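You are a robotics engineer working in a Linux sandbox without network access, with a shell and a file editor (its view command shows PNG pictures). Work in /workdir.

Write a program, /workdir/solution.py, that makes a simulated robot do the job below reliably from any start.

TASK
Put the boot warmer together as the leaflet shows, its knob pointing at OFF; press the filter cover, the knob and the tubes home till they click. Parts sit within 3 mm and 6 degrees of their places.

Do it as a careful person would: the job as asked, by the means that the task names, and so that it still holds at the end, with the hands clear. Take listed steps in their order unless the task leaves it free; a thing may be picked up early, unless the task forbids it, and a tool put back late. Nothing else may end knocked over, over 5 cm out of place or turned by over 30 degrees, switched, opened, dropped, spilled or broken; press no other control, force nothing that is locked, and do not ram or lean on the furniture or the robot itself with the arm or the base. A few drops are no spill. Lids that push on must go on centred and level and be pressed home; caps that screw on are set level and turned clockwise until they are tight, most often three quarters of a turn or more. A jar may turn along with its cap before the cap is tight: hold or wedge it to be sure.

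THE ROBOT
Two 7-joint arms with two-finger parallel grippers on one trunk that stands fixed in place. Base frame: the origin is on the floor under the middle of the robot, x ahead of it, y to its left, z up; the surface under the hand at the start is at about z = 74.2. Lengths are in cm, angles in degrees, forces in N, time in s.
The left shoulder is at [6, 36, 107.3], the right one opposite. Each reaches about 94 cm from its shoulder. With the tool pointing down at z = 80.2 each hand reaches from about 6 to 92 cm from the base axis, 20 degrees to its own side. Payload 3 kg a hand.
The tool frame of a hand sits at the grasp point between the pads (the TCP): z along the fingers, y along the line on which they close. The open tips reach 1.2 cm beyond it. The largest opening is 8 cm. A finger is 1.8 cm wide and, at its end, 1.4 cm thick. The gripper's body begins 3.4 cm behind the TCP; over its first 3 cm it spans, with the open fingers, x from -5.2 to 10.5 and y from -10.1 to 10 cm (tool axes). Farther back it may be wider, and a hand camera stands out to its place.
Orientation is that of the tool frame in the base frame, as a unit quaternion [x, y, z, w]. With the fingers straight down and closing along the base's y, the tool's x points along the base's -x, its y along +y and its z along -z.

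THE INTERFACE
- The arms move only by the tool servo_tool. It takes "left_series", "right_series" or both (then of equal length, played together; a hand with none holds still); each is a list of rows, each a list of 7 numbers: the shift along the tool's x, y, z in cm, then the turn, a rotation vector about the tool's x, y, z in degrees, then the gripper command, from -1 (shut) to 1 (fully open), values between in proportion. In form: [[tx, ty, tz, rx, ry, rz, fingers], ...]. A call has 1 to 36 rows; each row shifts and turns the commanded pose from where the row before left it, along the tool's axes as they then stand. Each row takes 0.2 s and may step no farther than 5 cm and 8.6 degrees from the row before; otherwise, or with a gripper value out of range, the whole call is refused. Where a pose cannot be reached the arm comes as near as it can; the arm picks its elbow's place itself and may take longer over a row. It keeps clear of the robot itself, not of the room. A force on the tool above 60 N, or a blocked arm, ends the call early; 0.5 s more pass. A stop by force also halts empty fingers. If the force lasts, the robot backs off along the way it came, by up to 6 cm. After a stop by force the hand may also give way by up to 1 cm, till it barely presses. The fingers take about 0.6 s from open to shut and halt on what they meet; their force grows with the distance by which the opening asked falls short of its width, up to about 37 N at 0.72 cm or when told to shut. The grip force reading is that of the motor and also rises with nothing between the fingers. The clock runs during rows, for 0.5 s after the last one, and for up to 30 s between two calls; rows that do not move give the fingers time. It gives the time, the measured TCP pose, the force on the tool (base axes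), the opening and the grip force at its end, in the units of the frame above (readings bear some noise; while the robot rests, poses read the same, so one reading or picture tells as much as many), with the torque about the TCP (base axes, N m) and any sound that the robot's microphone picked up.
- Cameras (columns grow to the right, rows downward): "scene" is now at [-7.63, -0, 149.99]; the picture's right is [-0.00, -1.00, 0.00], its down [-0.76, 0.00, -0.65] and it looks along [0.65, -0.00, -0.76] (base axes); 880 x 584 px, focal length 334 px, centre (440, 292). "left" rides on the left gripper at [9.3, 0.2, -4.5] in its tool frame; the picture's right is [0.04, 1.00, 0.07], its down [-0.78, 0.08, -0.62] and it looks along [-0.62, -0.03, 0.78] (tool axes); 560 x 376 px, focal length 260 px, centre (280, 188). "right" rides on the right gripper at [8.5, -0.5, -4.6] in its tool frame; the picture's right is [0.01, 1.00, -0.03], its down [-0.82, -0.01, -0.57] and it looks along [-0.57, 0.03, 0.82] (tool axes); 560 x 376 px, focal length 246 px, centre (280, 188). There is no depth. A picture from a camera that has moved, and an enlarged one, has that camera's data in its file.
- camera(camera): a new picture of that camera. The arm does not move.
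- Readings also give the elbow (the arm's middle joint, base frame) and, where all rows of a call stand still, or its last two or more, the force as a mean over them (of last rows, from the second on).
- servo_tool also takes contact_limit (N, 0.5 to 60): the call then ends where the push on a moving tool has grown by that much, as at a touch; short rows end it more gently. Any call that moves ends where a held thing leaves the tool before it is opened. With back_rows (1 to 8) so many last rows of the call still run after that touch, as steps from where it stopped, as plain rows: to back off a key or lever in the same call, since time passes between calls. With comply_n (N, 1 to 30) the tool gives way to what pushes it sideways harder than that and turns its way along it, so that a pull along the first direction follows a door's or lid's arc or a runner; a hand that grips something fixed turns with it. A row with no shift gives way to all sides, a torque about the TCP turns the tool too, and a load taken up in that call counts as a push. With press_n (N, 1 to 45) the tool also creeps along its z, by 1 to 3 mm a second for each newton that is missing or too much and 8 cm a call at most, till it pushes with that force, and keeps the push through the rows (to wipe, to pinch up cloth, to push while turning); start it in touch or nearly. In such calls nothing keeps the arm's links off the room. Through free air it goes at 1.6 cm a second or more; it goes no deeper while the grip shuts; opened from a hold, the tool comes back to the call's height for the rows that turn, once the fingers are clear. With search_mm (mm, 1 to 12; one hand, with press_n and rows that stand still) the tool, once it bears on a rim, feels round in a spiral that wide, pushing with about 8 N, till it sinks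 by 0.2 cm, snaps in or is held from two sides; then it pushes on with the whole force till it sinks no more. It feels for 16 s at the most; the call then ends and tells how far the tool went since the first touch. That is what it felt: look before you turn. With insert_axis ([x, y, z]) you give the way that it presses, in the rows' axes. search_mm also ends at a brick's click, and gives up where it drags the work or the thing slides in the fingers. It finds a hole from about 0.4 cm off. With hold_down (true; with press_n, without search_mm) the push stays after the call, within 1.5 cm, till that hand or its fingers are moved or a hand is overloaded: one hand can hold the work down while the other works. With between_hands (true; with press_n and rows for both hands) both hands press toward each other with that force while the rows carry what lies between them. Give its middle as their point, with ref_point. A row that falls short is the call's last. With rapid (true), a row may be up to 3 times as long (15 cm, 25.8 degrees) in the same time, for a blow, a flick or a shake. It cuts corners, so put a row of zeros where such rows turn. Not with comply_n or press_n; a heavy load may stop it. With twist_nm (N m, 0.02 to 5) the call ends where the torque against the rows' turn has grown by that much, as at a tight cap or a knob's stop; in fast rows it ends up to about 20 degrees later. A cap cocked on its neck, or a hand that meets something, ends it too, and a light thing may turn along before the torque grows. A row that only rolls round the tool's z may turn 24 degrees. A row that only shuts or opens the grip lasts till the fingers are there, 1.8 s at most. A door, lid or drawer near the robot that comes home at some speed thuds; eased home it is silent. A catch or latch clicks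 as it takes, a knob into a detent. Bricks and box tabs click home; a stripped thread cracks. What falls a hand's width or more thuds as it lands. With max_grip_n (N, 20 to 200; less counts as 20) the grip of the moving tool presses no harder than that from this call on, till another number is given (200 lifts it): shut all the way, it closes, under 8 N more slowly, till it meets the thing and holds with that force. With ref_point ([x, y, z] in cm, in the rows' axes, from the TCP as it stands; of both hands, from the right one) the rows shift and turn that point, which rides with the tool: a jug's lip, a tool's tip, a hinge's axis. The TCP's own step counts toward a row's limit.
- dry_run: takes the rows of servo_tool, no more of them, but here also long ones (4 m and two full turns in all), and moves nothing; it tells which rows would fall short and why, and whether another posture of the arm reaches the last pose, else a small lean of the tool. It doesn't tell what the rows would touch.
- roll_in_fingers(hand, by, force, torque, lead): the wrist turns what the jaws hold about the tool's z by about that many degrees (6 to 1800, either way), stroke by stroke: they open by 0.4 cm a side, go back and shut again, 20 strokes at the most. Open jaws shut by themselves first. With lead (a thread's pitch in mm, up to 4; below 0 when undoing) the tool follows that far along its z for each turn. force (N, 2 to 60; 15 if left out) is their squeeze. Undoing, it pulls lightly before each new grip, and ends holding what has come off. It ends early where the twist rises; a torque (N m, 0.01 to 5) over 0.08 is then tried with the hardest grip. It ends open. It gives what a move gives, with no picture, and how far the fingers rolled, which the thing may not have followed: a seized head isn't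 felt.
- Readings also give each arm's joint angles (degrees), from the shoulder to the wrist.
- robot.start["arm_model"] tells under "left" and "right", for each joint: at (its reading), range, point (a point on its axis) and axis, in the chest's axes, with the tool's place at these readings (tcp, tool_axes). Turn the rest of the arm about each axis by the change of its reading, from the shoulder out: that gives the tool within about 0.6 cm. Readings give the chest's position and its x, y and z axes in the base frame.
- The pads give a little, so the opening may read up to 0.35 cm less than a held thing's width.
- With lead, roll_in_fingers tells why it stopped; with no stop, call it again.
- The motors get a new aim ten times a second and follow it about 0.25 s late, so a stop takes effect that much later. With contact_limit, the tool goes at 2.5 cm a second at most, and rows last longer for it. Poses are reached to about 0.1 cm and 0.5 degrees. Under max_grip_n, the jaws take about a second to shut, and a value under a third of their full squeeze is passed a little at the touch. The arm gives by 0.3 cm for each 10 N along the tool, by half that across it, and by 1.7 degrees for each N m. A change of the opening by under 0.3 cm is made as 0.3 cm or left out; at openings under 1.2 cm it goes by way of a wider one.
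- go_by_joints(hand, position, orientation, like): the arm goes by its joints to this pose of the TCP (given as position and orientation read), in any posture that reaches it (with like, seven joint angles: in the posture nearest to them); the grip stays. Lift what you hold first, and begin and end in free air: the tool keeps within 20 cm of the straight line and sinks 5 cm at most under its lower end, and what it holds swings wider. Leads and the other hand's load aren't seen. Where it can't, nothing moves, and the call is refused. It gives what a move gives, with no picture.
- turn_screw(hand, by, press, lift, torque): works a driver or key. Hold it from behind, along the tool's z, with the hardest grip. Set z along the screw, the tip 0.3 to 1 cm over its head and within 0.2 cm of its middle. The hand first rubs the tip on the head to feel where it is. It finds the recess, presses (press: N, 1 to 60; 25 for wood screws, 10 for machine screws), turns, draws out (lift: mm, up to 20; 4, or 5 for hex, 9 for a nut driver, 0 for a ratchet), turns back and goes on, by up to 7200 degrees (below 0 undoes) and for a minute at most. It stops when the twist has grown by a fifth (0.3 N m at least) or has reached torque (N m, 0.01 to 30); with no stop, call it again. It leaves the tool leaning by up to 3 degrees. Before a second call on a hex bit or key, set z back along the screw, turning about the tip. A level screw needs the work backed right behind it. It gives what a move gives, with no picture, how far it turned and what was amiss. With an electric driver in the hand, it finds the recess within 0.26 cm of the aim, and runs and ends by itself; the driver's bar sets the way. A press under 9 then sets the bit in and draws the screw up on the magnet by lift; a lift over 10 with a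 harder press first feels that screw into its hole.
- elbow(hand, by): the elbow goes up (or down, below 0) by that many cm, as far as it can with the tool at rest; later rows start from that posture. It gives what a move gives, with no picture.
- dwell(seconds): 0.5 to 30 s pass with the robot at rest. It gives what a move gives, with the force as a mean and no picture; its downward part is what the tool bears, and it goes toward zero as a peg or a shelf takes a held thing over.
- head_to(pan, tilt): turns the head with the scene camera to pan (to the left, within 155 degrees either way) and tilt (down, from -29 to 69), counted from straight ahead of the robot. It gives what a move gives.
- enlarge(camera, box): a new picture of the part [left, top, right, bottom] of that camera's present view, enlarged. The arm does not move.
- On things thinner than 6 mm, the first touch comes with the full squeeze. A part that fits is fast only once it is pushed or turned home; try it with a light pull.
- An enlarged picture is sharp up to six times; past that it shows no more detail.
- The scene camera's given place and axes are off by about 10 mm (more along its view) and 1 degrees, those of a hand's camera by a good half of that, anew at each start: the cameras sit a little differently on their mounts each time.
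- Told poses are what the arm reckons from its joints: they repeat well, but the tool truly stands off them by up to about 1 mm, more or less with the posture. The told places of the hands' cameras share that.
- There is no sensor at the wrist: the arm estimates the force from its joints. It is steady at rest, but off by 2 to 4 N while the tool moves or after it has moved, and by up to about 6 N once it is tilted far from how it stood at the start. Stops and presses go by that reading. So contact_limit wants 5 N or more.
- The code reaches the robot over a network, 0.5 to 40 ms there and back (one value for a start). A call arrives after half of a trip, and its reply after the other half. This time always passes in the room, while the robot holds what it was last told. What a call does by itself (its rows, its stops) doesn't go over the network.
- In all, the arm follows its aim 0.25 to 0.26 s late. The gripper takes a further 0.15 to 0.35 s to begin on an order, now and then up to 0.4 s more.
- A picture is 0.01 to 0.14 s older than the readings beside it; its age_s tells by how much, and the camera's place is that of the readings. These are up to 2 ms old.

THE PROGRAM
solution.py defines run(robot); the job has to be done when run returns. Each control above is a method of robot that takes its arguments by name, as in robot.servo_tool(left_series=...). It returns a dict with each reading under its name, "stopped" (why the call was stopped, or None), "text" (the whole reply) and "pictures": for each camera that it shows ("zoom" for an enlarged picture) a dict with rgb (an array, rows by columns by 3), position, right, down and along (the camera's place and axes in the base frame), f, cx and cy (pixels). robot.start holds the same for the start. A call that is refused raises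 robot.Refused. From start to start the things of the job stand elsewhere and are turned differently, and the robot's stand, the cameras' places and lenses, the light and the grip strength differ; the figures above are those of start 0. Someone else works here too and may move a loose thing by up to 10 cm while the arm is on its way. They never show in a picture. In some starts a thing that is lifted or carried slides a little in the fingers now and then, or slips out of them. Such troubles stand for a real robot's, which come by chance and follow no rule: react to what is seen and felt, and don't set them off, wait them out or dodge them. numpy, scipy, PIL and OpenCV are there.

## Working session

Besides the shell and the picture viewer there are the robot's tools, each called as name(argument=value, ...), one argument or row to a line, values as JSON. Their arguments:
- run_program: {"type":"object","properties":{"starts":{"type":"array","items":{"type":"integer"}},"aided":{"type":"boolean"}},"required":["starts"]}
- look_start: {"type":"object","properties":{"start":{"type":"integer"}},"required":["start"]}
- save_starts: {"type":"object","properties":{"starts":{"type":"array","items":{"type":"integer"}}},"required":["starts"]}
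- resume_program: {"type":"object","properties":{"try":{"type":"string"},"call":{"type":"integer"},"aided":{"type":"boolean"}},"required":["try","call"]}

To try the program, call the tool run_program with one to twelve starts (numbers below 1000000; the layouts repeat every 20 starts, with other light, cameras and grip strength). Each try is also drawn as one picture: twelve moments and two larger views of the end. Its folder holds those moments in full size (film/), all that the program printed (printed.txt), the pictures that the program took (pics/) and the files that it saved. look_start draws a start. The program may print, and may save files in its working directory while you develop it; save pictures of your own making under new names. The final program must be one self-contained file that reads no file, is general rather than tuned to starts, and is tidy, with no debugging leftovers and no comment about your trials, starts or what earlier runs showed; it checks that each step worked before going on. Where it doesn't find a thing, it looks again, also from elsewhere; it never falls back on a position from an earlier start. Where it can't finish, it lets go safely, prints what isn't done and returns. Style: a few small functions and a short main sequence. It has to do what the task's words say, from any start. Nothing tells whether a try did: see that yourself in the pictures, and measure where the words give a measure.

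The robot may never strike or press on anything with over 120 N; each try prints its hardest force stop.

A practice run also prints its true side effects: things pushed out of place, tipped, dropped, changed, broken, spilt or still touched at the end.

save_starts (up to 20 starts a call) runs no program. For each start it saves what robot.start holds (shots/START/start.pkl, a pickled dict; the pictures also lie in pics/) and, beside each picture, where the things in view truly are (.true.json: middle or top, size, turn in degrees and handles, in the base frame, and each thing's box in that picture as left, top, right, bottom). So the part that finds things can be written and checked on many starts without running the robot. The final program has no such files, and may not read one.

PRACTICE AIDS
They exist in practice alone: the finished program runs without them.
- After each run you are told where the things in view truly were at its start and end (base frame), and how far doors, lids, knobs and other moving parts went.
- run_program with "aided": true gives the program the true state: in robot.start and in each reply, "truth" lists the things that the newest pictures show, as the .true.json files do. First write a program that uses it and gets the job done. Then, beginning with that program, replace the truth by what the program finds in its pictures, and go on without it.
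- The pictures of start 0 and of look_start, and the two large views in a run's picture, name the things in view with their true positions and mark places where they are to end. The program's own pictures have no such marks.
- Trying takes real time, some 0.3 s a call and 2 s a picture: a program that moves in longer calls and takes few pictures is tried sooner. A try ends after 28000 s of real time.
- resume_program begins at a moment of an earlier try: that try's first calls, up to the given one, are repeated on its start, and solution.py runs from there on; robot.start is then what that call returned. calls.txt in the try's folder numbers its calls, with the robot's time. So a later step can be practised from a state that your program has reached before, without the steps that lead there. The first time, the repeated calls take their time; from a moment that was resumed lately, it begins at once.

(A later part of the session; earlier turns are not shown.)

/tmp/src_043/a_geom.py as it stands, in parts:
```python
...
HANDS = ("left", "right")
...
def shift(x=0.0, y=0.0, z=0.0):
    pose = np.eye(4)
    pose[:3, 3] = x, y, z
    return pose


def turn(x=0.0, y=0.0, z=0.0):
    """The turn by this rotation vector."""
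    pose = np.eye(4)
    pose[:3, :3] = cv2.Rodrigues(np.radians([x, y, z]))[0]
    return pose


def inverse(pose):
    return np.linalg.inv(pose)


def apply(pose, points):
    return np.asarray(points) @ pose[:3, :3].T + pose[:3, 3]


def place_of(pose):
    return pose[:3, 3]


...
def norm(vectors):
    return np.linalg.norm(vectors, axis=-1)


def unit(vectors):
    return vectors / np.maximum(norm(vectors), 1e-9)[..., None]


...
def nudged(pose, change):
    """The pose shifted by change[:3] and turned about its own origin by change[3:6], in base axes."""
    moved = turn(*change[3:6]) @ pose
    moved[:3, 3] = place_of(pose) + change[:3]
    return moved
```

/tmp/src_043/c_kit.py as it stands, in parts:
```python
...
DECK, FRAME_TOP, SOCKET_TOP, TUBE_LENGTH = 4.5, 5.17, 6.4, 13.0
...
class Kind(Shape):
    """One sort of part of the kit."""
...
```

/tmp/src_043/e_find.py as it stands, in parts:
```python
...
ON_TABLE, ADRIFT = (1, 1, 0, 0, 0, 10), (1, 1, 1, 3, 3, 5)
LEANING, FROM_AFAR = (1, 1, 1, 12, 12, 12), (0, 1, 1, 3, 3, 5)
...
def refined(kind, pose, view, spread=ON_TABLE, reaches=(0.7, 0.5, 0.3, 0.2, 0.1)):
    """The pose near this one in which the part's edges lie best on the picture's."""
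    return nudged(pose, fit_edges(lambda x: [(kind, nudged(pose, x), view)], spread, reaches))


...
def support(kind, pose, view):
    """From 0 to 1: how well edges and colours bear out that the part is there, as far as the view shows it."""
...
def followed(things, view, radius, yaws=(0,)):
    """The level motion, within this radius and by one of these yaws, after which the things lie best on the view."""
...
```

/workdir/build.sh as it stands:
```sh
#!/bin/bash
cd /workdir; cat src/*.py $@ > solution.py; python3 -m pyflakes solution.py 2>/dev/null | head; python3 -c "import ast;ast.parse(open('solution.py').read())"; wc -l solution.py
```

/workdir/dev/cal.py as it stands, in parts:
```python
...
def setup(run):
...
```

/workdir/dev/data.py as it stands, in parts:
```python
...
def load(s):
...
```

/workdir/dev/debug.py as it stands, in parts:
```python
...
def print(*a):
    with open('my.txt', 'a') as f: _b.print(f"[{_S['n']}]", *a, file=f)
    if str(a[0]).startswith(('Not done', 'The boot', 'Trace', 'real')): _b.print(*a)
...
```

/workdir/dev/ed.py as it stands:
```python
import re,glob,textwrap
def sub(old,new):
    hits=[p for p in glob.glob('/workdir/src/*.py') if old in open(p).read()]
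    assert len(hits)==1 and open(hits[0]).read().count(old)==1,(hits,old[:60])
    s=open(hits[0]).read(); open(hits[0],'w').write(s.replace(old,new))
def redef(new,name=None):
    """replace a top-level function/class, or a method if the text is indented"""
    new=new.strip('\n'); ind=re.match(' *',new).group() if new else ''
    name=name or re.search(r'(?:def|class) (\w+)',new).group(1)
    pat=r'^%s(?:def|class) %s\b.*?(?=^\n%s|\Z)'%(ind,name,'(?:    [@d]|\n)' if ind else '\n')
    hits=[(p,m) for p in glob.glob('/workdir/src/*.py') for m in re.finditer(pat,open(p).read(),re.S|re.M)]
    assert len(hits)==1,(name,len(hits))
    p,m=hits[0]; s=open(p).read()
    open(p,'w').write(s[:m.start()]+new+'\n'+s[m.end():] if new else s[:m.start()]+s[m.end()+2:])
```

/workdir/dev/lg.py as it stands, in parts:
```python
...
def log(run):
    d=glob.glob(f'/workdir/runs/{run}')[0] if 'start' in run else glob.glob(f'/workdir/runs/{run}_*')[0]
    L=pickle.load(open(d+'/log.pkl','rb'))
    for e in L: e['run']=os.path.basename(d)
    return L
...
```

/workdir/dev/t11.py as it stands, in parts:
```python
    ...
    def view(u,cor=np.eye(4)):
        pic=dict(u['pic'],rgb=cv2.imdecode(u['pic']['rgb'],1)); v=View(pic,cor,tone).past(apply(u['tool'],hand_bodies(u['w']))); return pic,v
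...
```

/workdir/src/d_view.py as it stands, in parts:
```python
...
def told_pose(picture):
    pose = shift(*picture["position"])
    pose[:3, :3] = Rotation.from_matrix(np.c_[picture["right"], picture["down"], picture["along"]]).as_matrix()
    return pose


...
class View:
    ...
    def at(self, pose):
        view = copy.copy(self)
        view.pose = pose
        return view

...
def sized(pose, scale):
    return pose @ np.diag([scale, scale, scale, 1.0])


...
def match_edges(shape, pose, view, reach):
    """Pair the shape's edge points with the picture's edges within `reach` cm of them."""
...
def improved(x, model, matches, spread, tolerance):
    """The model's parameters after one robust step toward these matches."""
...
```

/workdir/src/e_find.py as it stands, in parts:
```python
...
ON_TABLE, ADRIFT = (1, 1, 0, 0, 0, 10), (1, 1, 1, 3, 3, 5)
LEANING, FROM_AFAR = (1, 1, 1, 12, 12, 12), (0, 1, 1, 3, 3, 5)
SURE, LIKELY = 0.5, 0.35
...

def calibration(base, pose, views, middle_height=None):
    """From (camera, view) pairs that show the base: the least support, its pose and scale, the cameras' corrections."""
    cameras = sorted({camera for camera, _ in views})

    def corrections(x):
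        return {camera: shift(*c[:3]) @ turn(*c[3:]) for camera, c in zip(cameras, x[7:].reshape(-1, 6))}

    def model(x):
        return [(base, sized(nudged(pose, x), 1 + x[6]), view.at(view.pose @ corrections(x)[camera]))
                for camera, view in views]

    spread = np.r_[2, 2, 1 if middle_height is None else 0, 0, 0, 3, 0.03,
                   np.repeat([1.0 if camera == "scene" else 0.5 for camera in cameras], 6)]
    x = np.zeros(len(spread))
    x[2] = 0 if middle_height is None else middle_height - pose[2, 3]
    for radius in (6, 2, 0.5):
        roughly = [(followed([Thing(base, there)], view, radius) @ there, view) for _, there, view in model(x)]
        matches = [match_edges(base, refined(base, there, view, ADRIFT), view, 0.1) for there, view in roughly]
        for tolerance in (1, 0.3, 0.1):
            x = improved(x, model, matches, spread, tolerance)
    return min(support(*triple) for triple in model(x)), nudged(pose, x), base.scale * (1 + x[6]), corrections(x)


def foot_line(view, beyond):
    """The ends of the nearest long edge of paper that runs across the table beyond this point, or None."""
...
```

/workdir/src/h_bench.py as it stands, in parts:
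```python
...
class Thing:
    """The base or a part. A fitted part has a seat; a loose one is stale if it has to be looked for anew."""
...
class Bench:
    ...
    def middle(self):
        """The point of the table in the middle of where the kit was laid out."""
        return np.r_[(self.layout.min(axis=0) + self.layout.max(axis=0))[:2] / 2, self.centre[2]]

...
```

```bash
cd /workdir/dev && python3 - <<'EOF'
from ed import *
redef('''
def calibration(base, pose, views, middle_height=None):
    """From (camera, view) pairs that show the base: the least support, its pose and scale, the cameras' corrections.
    Each view may be off a little on its own, as an arm errs differently in each posture."""
    cameras = sorted({camera for camera, _ in views})

    def corrections(x):
        return dict(zip([*cameras, *range(len(views))], (shift(*c[:3]) @ turn(*c[3:]) for c in x[7:].reshape(-1, 6))))

    def model(x):
        there, fixes = sized(nudged(pose, x), 1 + x[6]), corrections(x)
        return [(base, there, view.at(view.pose @ fixes[camera] @ fixes[k])) for k, (camera, view) in enumerate(views)]

    spread = np.r_[2, 2, 1 if middle_height is None else 0, 0, 0, 3, 0.03,
                   np.repeat([1.0 if camera == "scene" else 0.6 for camera in cameras], 6), BY_POSTURE * len(views)]
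    x = np.zeros(len(spread))
    x[2] = 0 if middle_height is None else middle_height - pose[2, 3]
    for radius in (6, 2, 0.5):
        roughly = [(followed([Thing(base, there)], view, radius) @ there, view) for _, there, view in model(x)]
        matches = [match_edges(base, refined(base, there, view, ADRIFT), view, 0.1) for there, view in roughly]
        for tolerance in (1, 0.3, 0.1):
            x = improved(x, model, matches, spread, tolerance)
    return min(support(*triple) for triple in model(x)), nudged(pose, x), base.scale * (1 + x[6]), corrections(x)
''')
sub("LEANING, FROM_AFAR = (1, 1, 1, 12, 12, 12), (0, 1, 1, 3, 3, 5)","LEANING, FROM_AFAR, BY_POSTURE = (1, 1, 1, 12, 12, 12), (0, 1, 1, 3, 3, 5), (0.06, 0.06, 0.06, 0.15, 0.15, 0.15)")
EOF
cd /workdir && ./build.sh && cd dev && cat > cal4.py <<'EOF'
from cal import *
import data
runs=[os.path.basename(r) for r in sorted(glob.glob('/workdir/runs/04[234]_*'))][int(sys.argv[1])::2]
out={}
for run in runs:
    base,views,P=setup(run); L=[e for e in log(run) if e['cam']!='scene' and e['tag'] in ('hold','close') and e['things'][0][0] in ('cover','knob','cup','nozzle')]
    h=[l.split()[2] for l in open(f'/workdir/runs/{run}/my.txt') if ' calibrate ' in l][1]; h=eval(h)
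    NM={'cover':'filter cover','knob':'timer knob','cup':'drip cup','nozzle':'nozzle'}
    def errs(cor):
        E={h:[] for h in HANDS}
        for e in L:
            n,p=e['things'][0]; T=[t for t in e['truth'] if t['name']==NM[n]]
            if not T: continue
            t=np.array(min(T,key=lambda t:norm(t['centre']-place_of(p)))['centre'])
            if norm(t-place_of(p))>1: continue
            a=apply(inverse(told_pose(e['pic'])@e['cor']),place_of(p)); b=apply(inverse(told_pose(e['pic'])@(cor[e['cam']] if cor else e['cor'])),t)
            E[e['cam']].append((unit(a)*norm(b)-b))
        return {h:(norm(np.median(v,axis=0)) if len(v)>1 else np.nan) for h,v in E.items()}
    R0=[e for e in log(run) if e['tag']=='round'][2]; tb=[t for t in R0['truth'] if t['name']=='boot warmer base'][0]['centre']
    row=[[*errs(None).values(),norm((place_of(R0['base'])-tb)[:2])]]
    for pv in ((.06,.15),(.04,.08),(.06,.3)):
        data.BY_POSTURE=(pv[0],)*3+(pv[1],)*3; t0=time.time()
        s,pose,sc,cor=calibration(base.kind,base.pose,views) if pv==(.06,.15) else first
        first=s,pose,sc,cor; k=Kind('base',sc)
        s,pose,sc,cor=calibration(k,pose,views,h and h-DECK*sc+k.middle[2])
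        row.append([*errs(cor).values(),norm((place_of(pose)-tb)[:2])])
    out[run]=np.array(row); print(run,*(out[run].T),f'{s:.2f} {time.time()-t0:.0f}s',flush=True)
pickle.dump(out,open(f'/tmp/cal4_{sys.argv[1]}.pkl','wb'))
EOF
export OMP_NUM_THREADS=1 OPENBLAS_NUM_THREADS=1; python3 cal4.py 0 > /tmp/o1.txt 2>&1 & cd /workdir/dev; OMP_NUM_THREADS=1 OPENBLAS_NUM_THREADS=1 python3 cal4.py 1 > /tmp/o2.txt 2>&1; wait; cat /tmp/o1.txt /tmp/o2.txt | sort; python3 -c "
import pickle,numpy as np
A=np.array([v for k in (0,1) for v in pickle.load(open(f'/tmp/cal4_{k}.pkl','rb')).values()]); print(np.nanmedian(A,0).round(3),np.nanmean(A,0).round(3),np.nanmax(A,0).round(2))"
```

```text
1995 solution.py
042_start102 [nan nan nan nan] [0.07 0.08 0.09 0.07] [0.14 0.11 0.12 0.13] 0.71 5s
042_start103 [0.2  0.3  0.28 0.36] [0.14 0.28 0.24 0.38] [0.1  0.16 0.14 0.28] 0.77 5s
042_start106 [0.05 0.09 0.05 0.12] [0.1  0.14 0.12 0.16] [0.08 6.29 6.3  6.28] 0.73 5s
042_start108 [0.03 0.09 0.07 0.11] [0.1  0.16 0.07 0.21] [0.1  8.41 8.42 8.38] 0.42 5s
042_start109 [0.02 0.09 0.06 0.13] [0.01 0.07 0.06 0.09] [0.04 0.01 0.01 0.01] 0.75 5s
042_start110 [0.13 0.2  0.17 0.25] [0.16 0.21 0.18 0.22] [0.05 0.02 0.02 0.07] 0.76 5s
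042_start111 [0.2  0.2  0.19 0.22] [0.1  0.06 0.05 0.08] [0.13 0.1  0.11 0.07] 0.76 5s
042_start112 [0.01 0.14 0.1  0.16] [0.04 0.21 0.16 0.29] [0.08 8.49 8.51 8.46] 0.67 5s
042_start114 [0.04 0.05 0.05 0.06] [0.08 0.09 0.13 0.17] [0.02 0.04 0.03 0.04] 0.72 5s
042_start117 [0.16 0.22 0.17 0.1 ] [0.01 0.15 0.1  0.17] [0.08 0.16 0.11 0.17] 0.45 5s
042_start118 [0.08 0.1  0.08 0.13] [0.24 0.2  0.18 0.24] [0.12 0.17 0.13 0.21] 0.75 5s
042_start135 [0.07 0.09 0.1  0.09] [0.08 0.12 0.09 0.14] [0.1  0.09 0.09 0.09] 0.64 5s
043_start140 [0.1  0.18 0.11 0.22] [0.07 0.13 0.13 0.26] [0.1  0.11 0.09 0.11] 0.73 5s
043_start141 [0.02 0.14 0.12 0.15] [0.09 0.08 0.07 0.09] [0.09 0.06 0.07 0.05] 0.48 5s
043_start142 [0.07 0.1  0.08 0.1 ] [0.1  0.19 0.18 0.21] [0.03 0.06 0.02 0.11] 0.75 5s
043_start143 [nan nan nan nan] [0.14 0.18 0.15 0.19] [0.11 6.81 6.8  6.8 ] 0.76 5s
043_start144 [0.03 0.07 0.05 0.07] [0.07 0.11 0.08 0.25] [0.06 0.08 0.06 0.11] 0.65 5s
043_start145 [0.08 0.07 0.08 0.07] [0.05 0.12 0.1  0.13] [0.04 0.07 0.07 0.08] 0.71 5s
043_start146 [0.05 0.17 0.15 0.15] [0.13 0.13 0.12 0.09] [0.09 0.05 0.07 0.08] 0.61 5s
043_start147 [0.12 0.02 0.04 0.03] [0.09 0.03 0.04 0.03] [0.15 0.1  0.1  0.1 ] 0.65 5s
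043_start153 [0.18 0.13 0.11 0.15] [0.1  0.05 0.05 0.07] [0.09 0.04 0.02 0.06] 0.76 5s
043_start155 [0.07 0.12 0.11 0.12] [0.08 0.1  0.08 0.12] [0.13 0.13 0.12 0.14] 0.75 5s
043_start156 [0.11 0.13 0.09 0.15] [0.2  0.25 0.26 0.28] [0.07 0.06 0.03 0.08] 0.73 5s
043_start159 [0.1  0.24 0.2  0.26] [0.16 0.14 0.13 0.15] [0.03 0.05 0.04 0.08] 0.74 5s
044_start161 [0.06 0.12 0.04 0.13] [0.09 0.23 0.16 0.23] [0.08 0.02 0.08 0.  ] 0.70 5s
044_start162 [nan nan nan nan] [0.09 0.13 0.11 0.14] [0.08 0.05 0.05 0.06] 0.75 5s
044_start164 [0.12 0.1  0.08 0.08] [0.05 0.1  0.09 0.11] [0.08 0.09 0.09 0.13] 0.74 5s
044_start166 [nan nan nan nan] [0.46 0.19 0.14 0.21] [0.14 0.05 0.08 0.1 ] 0.70 5s
044_start168 [0.19 0.22 0.21 0.23] [0.1  0.1  0.08 0.11] [0.05 0.08 0.05 0.13] 0.71 5s
044_start169 [0.02 0.04 0.02 0.06] [0.06 0.04 0.03 0.09] [0.01 0.04 0.02 0.07] 0.79 5s
044_start170 [0.03 0.12 0.06 0.16] [0.01 0.11 0.12 0.18] [0.06 0.04 0.05 0.03] 0.75 5s
044_start171 [0.09 0.11 0.1  0.13] [0.08 0.08 0.06 0.08] [0.06 0.01 0.05 0.03] 0.72 5s
044_start172 [0.02 0.05 0.03 0.07] [0.05 0.13 0.09 0.16] [0.07 0.12 0.1  0.15] 0.73 5s
044_start176 [0.09 0.15 0.13 0.17] [0.02 0.13 0.1  0.15] [0.08 0.05 0.06 0.07] 0.73 5s
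044_start177 [0.1  0.3  0.25 0.15] [0.06 0.19 0.1  0.19] [0.13 0.06 0.09 0.05] 0.67 5s
044_start178 [0.05 0.07 0.08 0.08] [0.02 0.11 0.04 0.08] [0.11 0.13 0.09 0.14] 0.74 5s
[[0.077 0.084 0.083]
 [0.122 0.128 0.074]
 [0.092 0.098 0.082]
 [0.132 0.156 0.092]] [[0.084 0.097 0.083]
 [0.133 0.134 0.9  ]
 [0.108 0.111 0.897]
 [0.14  0.161 0.916]] [[0.2  0.46 0.15]
 [0.3  0.28 8.49]
 [0.28 0.26 8.51]
 [0.36 0.38 8.46]]
```

```bash
cd /workdir && wc -l src/*.py && cat src/e_find.py
```

```text
   92 src/a_geom.py
   96 src/b_shapes.py
   93 src/c_kit.py
  166 src/d_view.py
  214 src/e_find.py
   92 src/f_kin.py
  146 src/g_robot.py
  192 src/h_bench.py
  190 src/i_plan.py
  236 src/j_survey.py
  287 src/k_act.py
  133 src/l_way.py
   58 src/m_main.py
 1995 total
# ---------------------------------------------------------------- finding things

# How far a fit may stray from its start: along x, y and z, and about them.
ON_TABLE, ADRIFT = (1, 1, 0, 0, 0, 10), (1, 1, 1, 3, 3, 5)
LEANING, FROM_AFAR, BY_POSTURE = (1, 1, 1, 12, 12, 12), (0, 1, 1, 3, 3, 5), (0.06, 0.06, 0.06, 0.15, 0.15, 0.15)
SURE, LIKELY = 0.5, 0.35
ENOUGH = {"felt": 0.6, "cover": 0.6, "knob": 0.62, "tube": 0.5, "cup": 0.7, "nozzle": 0.65}


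def square(centre, radius, step):
    """A level grid of points about the centre."""
    count = max(1, round(2 * radius / step))
    line = (np.arange(count) - (count - 1) / 2) * step
    return centre + np.stack(np.meshgrid(line, line, 0, indexing="ij"), -1).reshape(-1, 3)


def refined(kind, pose, view, spread=ON_TABLE, reaches=(0.7, 0.5, 0.3, 0.2, 0.1)):
    """The pose near this one in which the part's edges lie best on the picture's."""
    return nudged(pose, fit_edges(lambda x: [(kind, nudged(pose, x), view)], spread, reaches))


def aimed(knob, pose, view):
    """The knob's pose turned so that its pointer lies on the red mark, and whether such a mark is in full view."""
    angles = np.radians(np.arange(0, 360, 2))
    rays = -np.c_[np.cos(angles), np.sin(angles), 0 * angles][:, None] * np.linspace(0.4, 1, 6)[:, None]
    rays = apply(pose, rays * knob.scale + knob.middle)
    red = view.sample(view.project(rays), view.warmth).mean(axis=1)
    red -= np.median(red)
    mark = np.maximum(red - red.max() / 2, 0)
    marked = red.max() > 0.08 and view.shows(rays[mark > 0]).mean() > 0.9
    return pose @ turn(z=np.angle(mark @ np.exp(1j * angles), deg=True)), marked


def share_shown(kind, pose, view):
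    return view.shows(apply(pose, kind.inner_points)).mean()


def edge_support(shape, pose, view):
    """From 0 to 1: how much of the shape's visible edges the picture bears out."""
    points, normals, lengths = visible_edges(shape, pose, view)
    if len(points) < 8:
        return 0.0
    pixels = view.project(apply(pose, points))
    slack = max(0.7, 0.05 * view.focal / view.depth(place_of(pose)))
    met = view.sample(pixels[:, None] + np.linspace(-slack, slack, 5)[:, None] * normals[:, None], view.crisp)
    return np.average(np.einsum("nkd,nd->nk", met, doubled(normals)).max(axis=1).clip(0), weights=lengths)


def support(kind, pose, view):
    """From 0 to 1: how well edges and colours bear out that the part is there, as far as the view shows it."""
    inner = apply(pose, kind.inner_points)
    inner = inner[view.shows(inner)]
    if len(inner) < 5:
        return 0.0
    colour = view.sample(view.project(inner), view.coloured(*COLOURS[kind.name])).mean()
    return edge_support(kind, pose, view) * np.interp(colour, (0.6, 0.95) if kind.name == "felt" else (0, 0.7), (0, 1))


def share_bluer(kind, pose, view):
    """The share of the part's edges along which it is bluer than what shows beside it."""
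    points, normals, lengths = visible_edges(kind, pose, view)
    pixels, gap = view.project(apply(pose, points)), 0.6 * normals * view.focal / view.depth(place_of(pose))
    own = np.median(view.sample(view.project(apply(pose, kind.inner_points)), view.warmth))
    beside = np.maximum(view.sample(pixels + gap, view.warmth), view.sample(pixels - gap, view.warmth))
    return lengths @ (beside > own + 0.015) / max(lengths.sum(), 1)


def settled(kind, pose, view, spread=ON_TABLE):
    """The support for the part near this pose, and its refined pose."""
    pose, marked = refined(kind, pose, view, spread), True
    if kind.name == "knob" and apply(inverse(pose), place_of(view.pose))[2] > 0:
        pose = refined(kind, aimed(kind, pose, view)[0], view, spread, (0.3, 0.2, 0.1))
        pose, marked = aimed(kind, pose, view)
    return support(kind, pose, view) * (1 if marked else 0.5), pose


def askew(kind, pose, view):
    """The same for a part that leans on something, whichever way."""
    starts = [nudged(pose, np.r_[0, 0, 0, apply(turn(z=yaw_of(pose) + bearing), [tilt, 0, 0])])
              for bearing in range(0, 360, 45) for tilt in (20, 40)]
    return best_of(settled(kind, followed([Thing(kind, start)], view, 1.5) @ start, view, LEANING) for start in starts)


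def guesses(kind, rests, view, centre, radius, bodies=(), step=0.45):
    """Rough scores and poses of the part within a level square about the centre, outside these bodies."""
    depth = norm(centre - place_of(view.pose))
    grain = view.grain(max(1.2, 0.38 * step * view.focal / depth))
    colour = view.coloured(*COLOURS[kind.name]) * view.open
    width = int(kind.size[1] * 1.4 * view.focal / depth) + 1
    promise = np.minimum(cv2.blur(colour, (width, width)) / 0.12, cv2.blur(norm(grain), (width, width)) / 0.06)
    tile = 2 * radius / np.ceil(2 * radius / (0.22 * depth))
    for middle, (rest, period) in itertools.product(square(centre, radius, tile), rests):
        offsets = square(np.zeros(3), tile / 2, step)
        spots = place_of(kind.resting(rest, middle)) + offsets
        promising = (view.sample(view.project(spots), promise) > 1) & view.shows(spots)
        offsets = offsets[promising & (least_gaps(bodies, spots) > 0.5)]
        for yaw in np.arange(0, max(period, 1), 200 * step / kind.size.max()) if len(offsets) else []:
            pose = kind.resting(turn(z=yaw) @ rest, middle)
            score = shifted_scores(kind, pose, offsets, view, grain, colour)
            for best in np.argsort(-score)[:12]:
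                yield score[best], shift(*offsets[best]) @ pose


def shifted_scores(kind, pose, offsets, view, grain, colour):
    points, runs = kind.outline(apply(inverse(pose), place_of(view.pose)))
    along = view.project(apply(pose, points + runs / 2)) - view.project(apply(pose, points - runs / 2))
    lengths = np.cumsum(norm(along))
    chosen = np.searchsorted(lengths, np.linspace(0, lengths[-1], 56, endpoint=False))
    met = view.sample(view.project(apply(pose, points[chosen]) + offsets[:, None]), grain)
    inner = view.sample(view.project(apply(pose, kind.inner_points[:12]) + offsets[:, None]), colour)
    return -np.einsum("nkd,kd->n", met, doubled(unit(along[chosen]))) / 56 * np.minimum(inner.mean(axis=1) / 0.7, 1)


def likeliest(kind, scored_poses, count):
    """The best poses, leaving out those that only repeat a better one."""
    chosen = []
    for _, pose in sorted(scored_poses, key=lambda guess: -guess[0]):
        if all(distance(pose, other) > kind.size[1] / 2 or pose[2, :3] @ other[2, :3] < 0.9 for other in chosen):
            chosen.append(pose)
            if len(chosen) == count:
                break
    return chosen


def best_of(scored):
    return max(scored, key=lambda entry: entry[0], default=(0, None))


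def find_base(view, centre, radius, scales):
    """The support, pose and scale of the base about this point of the table."""
    found = [(0, None, None)]
    for kind in (Kind("base", scale) for scale in scales):
        for pose in likeliest(kind, guesses(kind, RESTS["base"], view, centre, radius, step=0.9), 1):
            for start in (pose, pose @ turn(z=180)):
                x = fit_edges(lambda x: [(kind, sized(nudged(start, x), 1 + x[6]), view)],
                              (*ON_TABLE, np.std(scales)), (1.2, 0.8, 0.5, 0.3, 0.2))
                found.append((support(kind, sized(nudged(start, x), 1 + x[6]), view), nudged(start, x),
                              kind.scale * (1 + x[6])))
    return best_of(found)


def followed(things, view, radius, yaws=(0,)):
    """The level motion, within this radius and by one of these yaws, after which the things lie best on the view."""
    offsets, pivot = square(np.zeros(3), radius, 0.3), shift(*place_of(things[0].pose))
    grain = view.grain(max(1.2, 0.2 * view.focal / view.depth(place_of(pivot))))
    colours = {thing.kind: view.coloured(*COLOURS[thing.kind.name]) for thing in things}
    found = []
    for motion in (pivot @ turn(z=yaw) @ inverse(pivot) for yaw in yaws):
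        scores = sum(shifted_scores(thing.kind, motion @ thing.pose, offsets, view, grain, colours[thing.kind])
                     * thing.kind.size.max() for thing in things)
        found.append((scores.max(), shift(*offsets[scores.argmax()]) @ motion))
    return best_of(found)[1]


def calibration(base, pose, views, middle_height=None):
    """From (camera, view) pairs that show the base: the least support, its pose and scale, the cameras' corrections.
    Each view may be off a little on its own, as an arm errs differently in each posture."""
    cameras = sorted({camera for camera, _ in views})

    def corrections(x):
        return dict(zip([*cameras, *range(len(views))], (shift(*c[:3]) @ turn(*c[3:]) for c in x[7:].reshape(-1, 6))))

    def model(x):
        there, fixes = sized(nudged(pose, x), 1 + x[6]), corrections(x)
        return [(base, there, view.at(view.pose @ fixes[camera] @ fixes[k])) for k, (camera, view) in enumerate(views)]

    spread = np.r_[2, 2, 1 if middle_height is None else 0, 0, 0, 3, 0.03,
                   np.repeat([1.0 if camera == "scene" else 0.6 for camera in cameras], 6), BY_POSTURE * len(views)]
    x = np.zeros(len(spread))
    x[2] = 0 if middle_height is None else middle_height - pose[2, 3]
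    for radius in (6, 2, 0.5):
        roughly = [(followed([Thing(base, there)], view, radius) @ there, view) for _, there, view in model(x)]
        matches = [match_edges(base, refined(base, there, view, ADRIFT), view, 0.1) for there, view in roughly]
        for tolerance in (1, 0.3, 0.1):
            x = improved(x, model, matches, spread, tolerance)
    return min(support(*triple) for triple in model(x)), nudged(pose, x), base.scale * (1 + x[6]), corrections(x)


def foot_line(view, beyond):
    """The ends of the nearest long edge of paper that runs across the table beyond this point, or None."""
    across, ahead = np.meshgrid(np.arange(-60, 90.0), np.arange(7, 55, 0.2))
    paper = cv2.dilate(view.coloured((-0.2, 1.5), (-0.2, 0.3)), np.ones((12, 1)), anchor=(0, 11))
    edges = view.crisp * np.roll(paper, 4, axis=0)[..., None]
    found = []
    for yaw in np.arange(-20, 20, 0.5):
        points = apply(shift(*beyond) @ turn(z=yaw), np.dstack([ahead, across, 0 * ahead]))
        pixels = view.project(points)
        met = -np.sum(view.sample(pixels, edges) * doubled(unit(pixels[:, 1:2] - pixels[:, :1])), axis=2)
        total = np.cumsum(np.where(view.shows(points), np.maximum(met, 0) - 0.5, 0.001), axis=1)
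        gain = total - np.minimum.accumulate(total, axis=1)
        for row in np.flatnonzero(gain.max(axis=1) > 9):
            last = gain[row].argmax()
            ends = points[row, [total[row, :last].argmin(), last]]
            found.append((gain[row, last] - ends[:, 0].mean(), ends))
    return best_of(found)[1]


def clutter_discs(view, centre):
    """Middles and radii of discs that cover the rough things on the table about the centre."""
    count, step = 220, 0.5
    points = square(centre, count * step / 2, step).reshape(count, count, 3)
    pixels = view.project(points)
    energy = blurred(edge_energy(view.colours), 1.5)
    roughness = cv2.medianBlur((4 * np.sqrt(np.abs(energy[..., 2] - norm(energy[..., :2])))).astype(np.uint8), 15)
    rough = np.float32(roughness > 2.5 * np.median(roughness) + 2)
    foreign = view.shows(points) & (view.sample(pixels, view.coloured((-0.3, 0.6), (-0.2, 0.2))) < 0.5)
    radii = cv2.distanceTransform(cv2.medianBlur(foreign.astype(np.uint8), 5), cv2.DIST_L2, 5) * step
    radii = np.minimum(radii, 9) * view.sample(pixels, rough).round()
    while radii.max() > 1.8:
        middle, radius = points.reshape(-1, 3)[radii.argmax()], radii.max()
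        radii[norm(points - middle) < 0.8 * radius] = 0
        yield middle, radius
```

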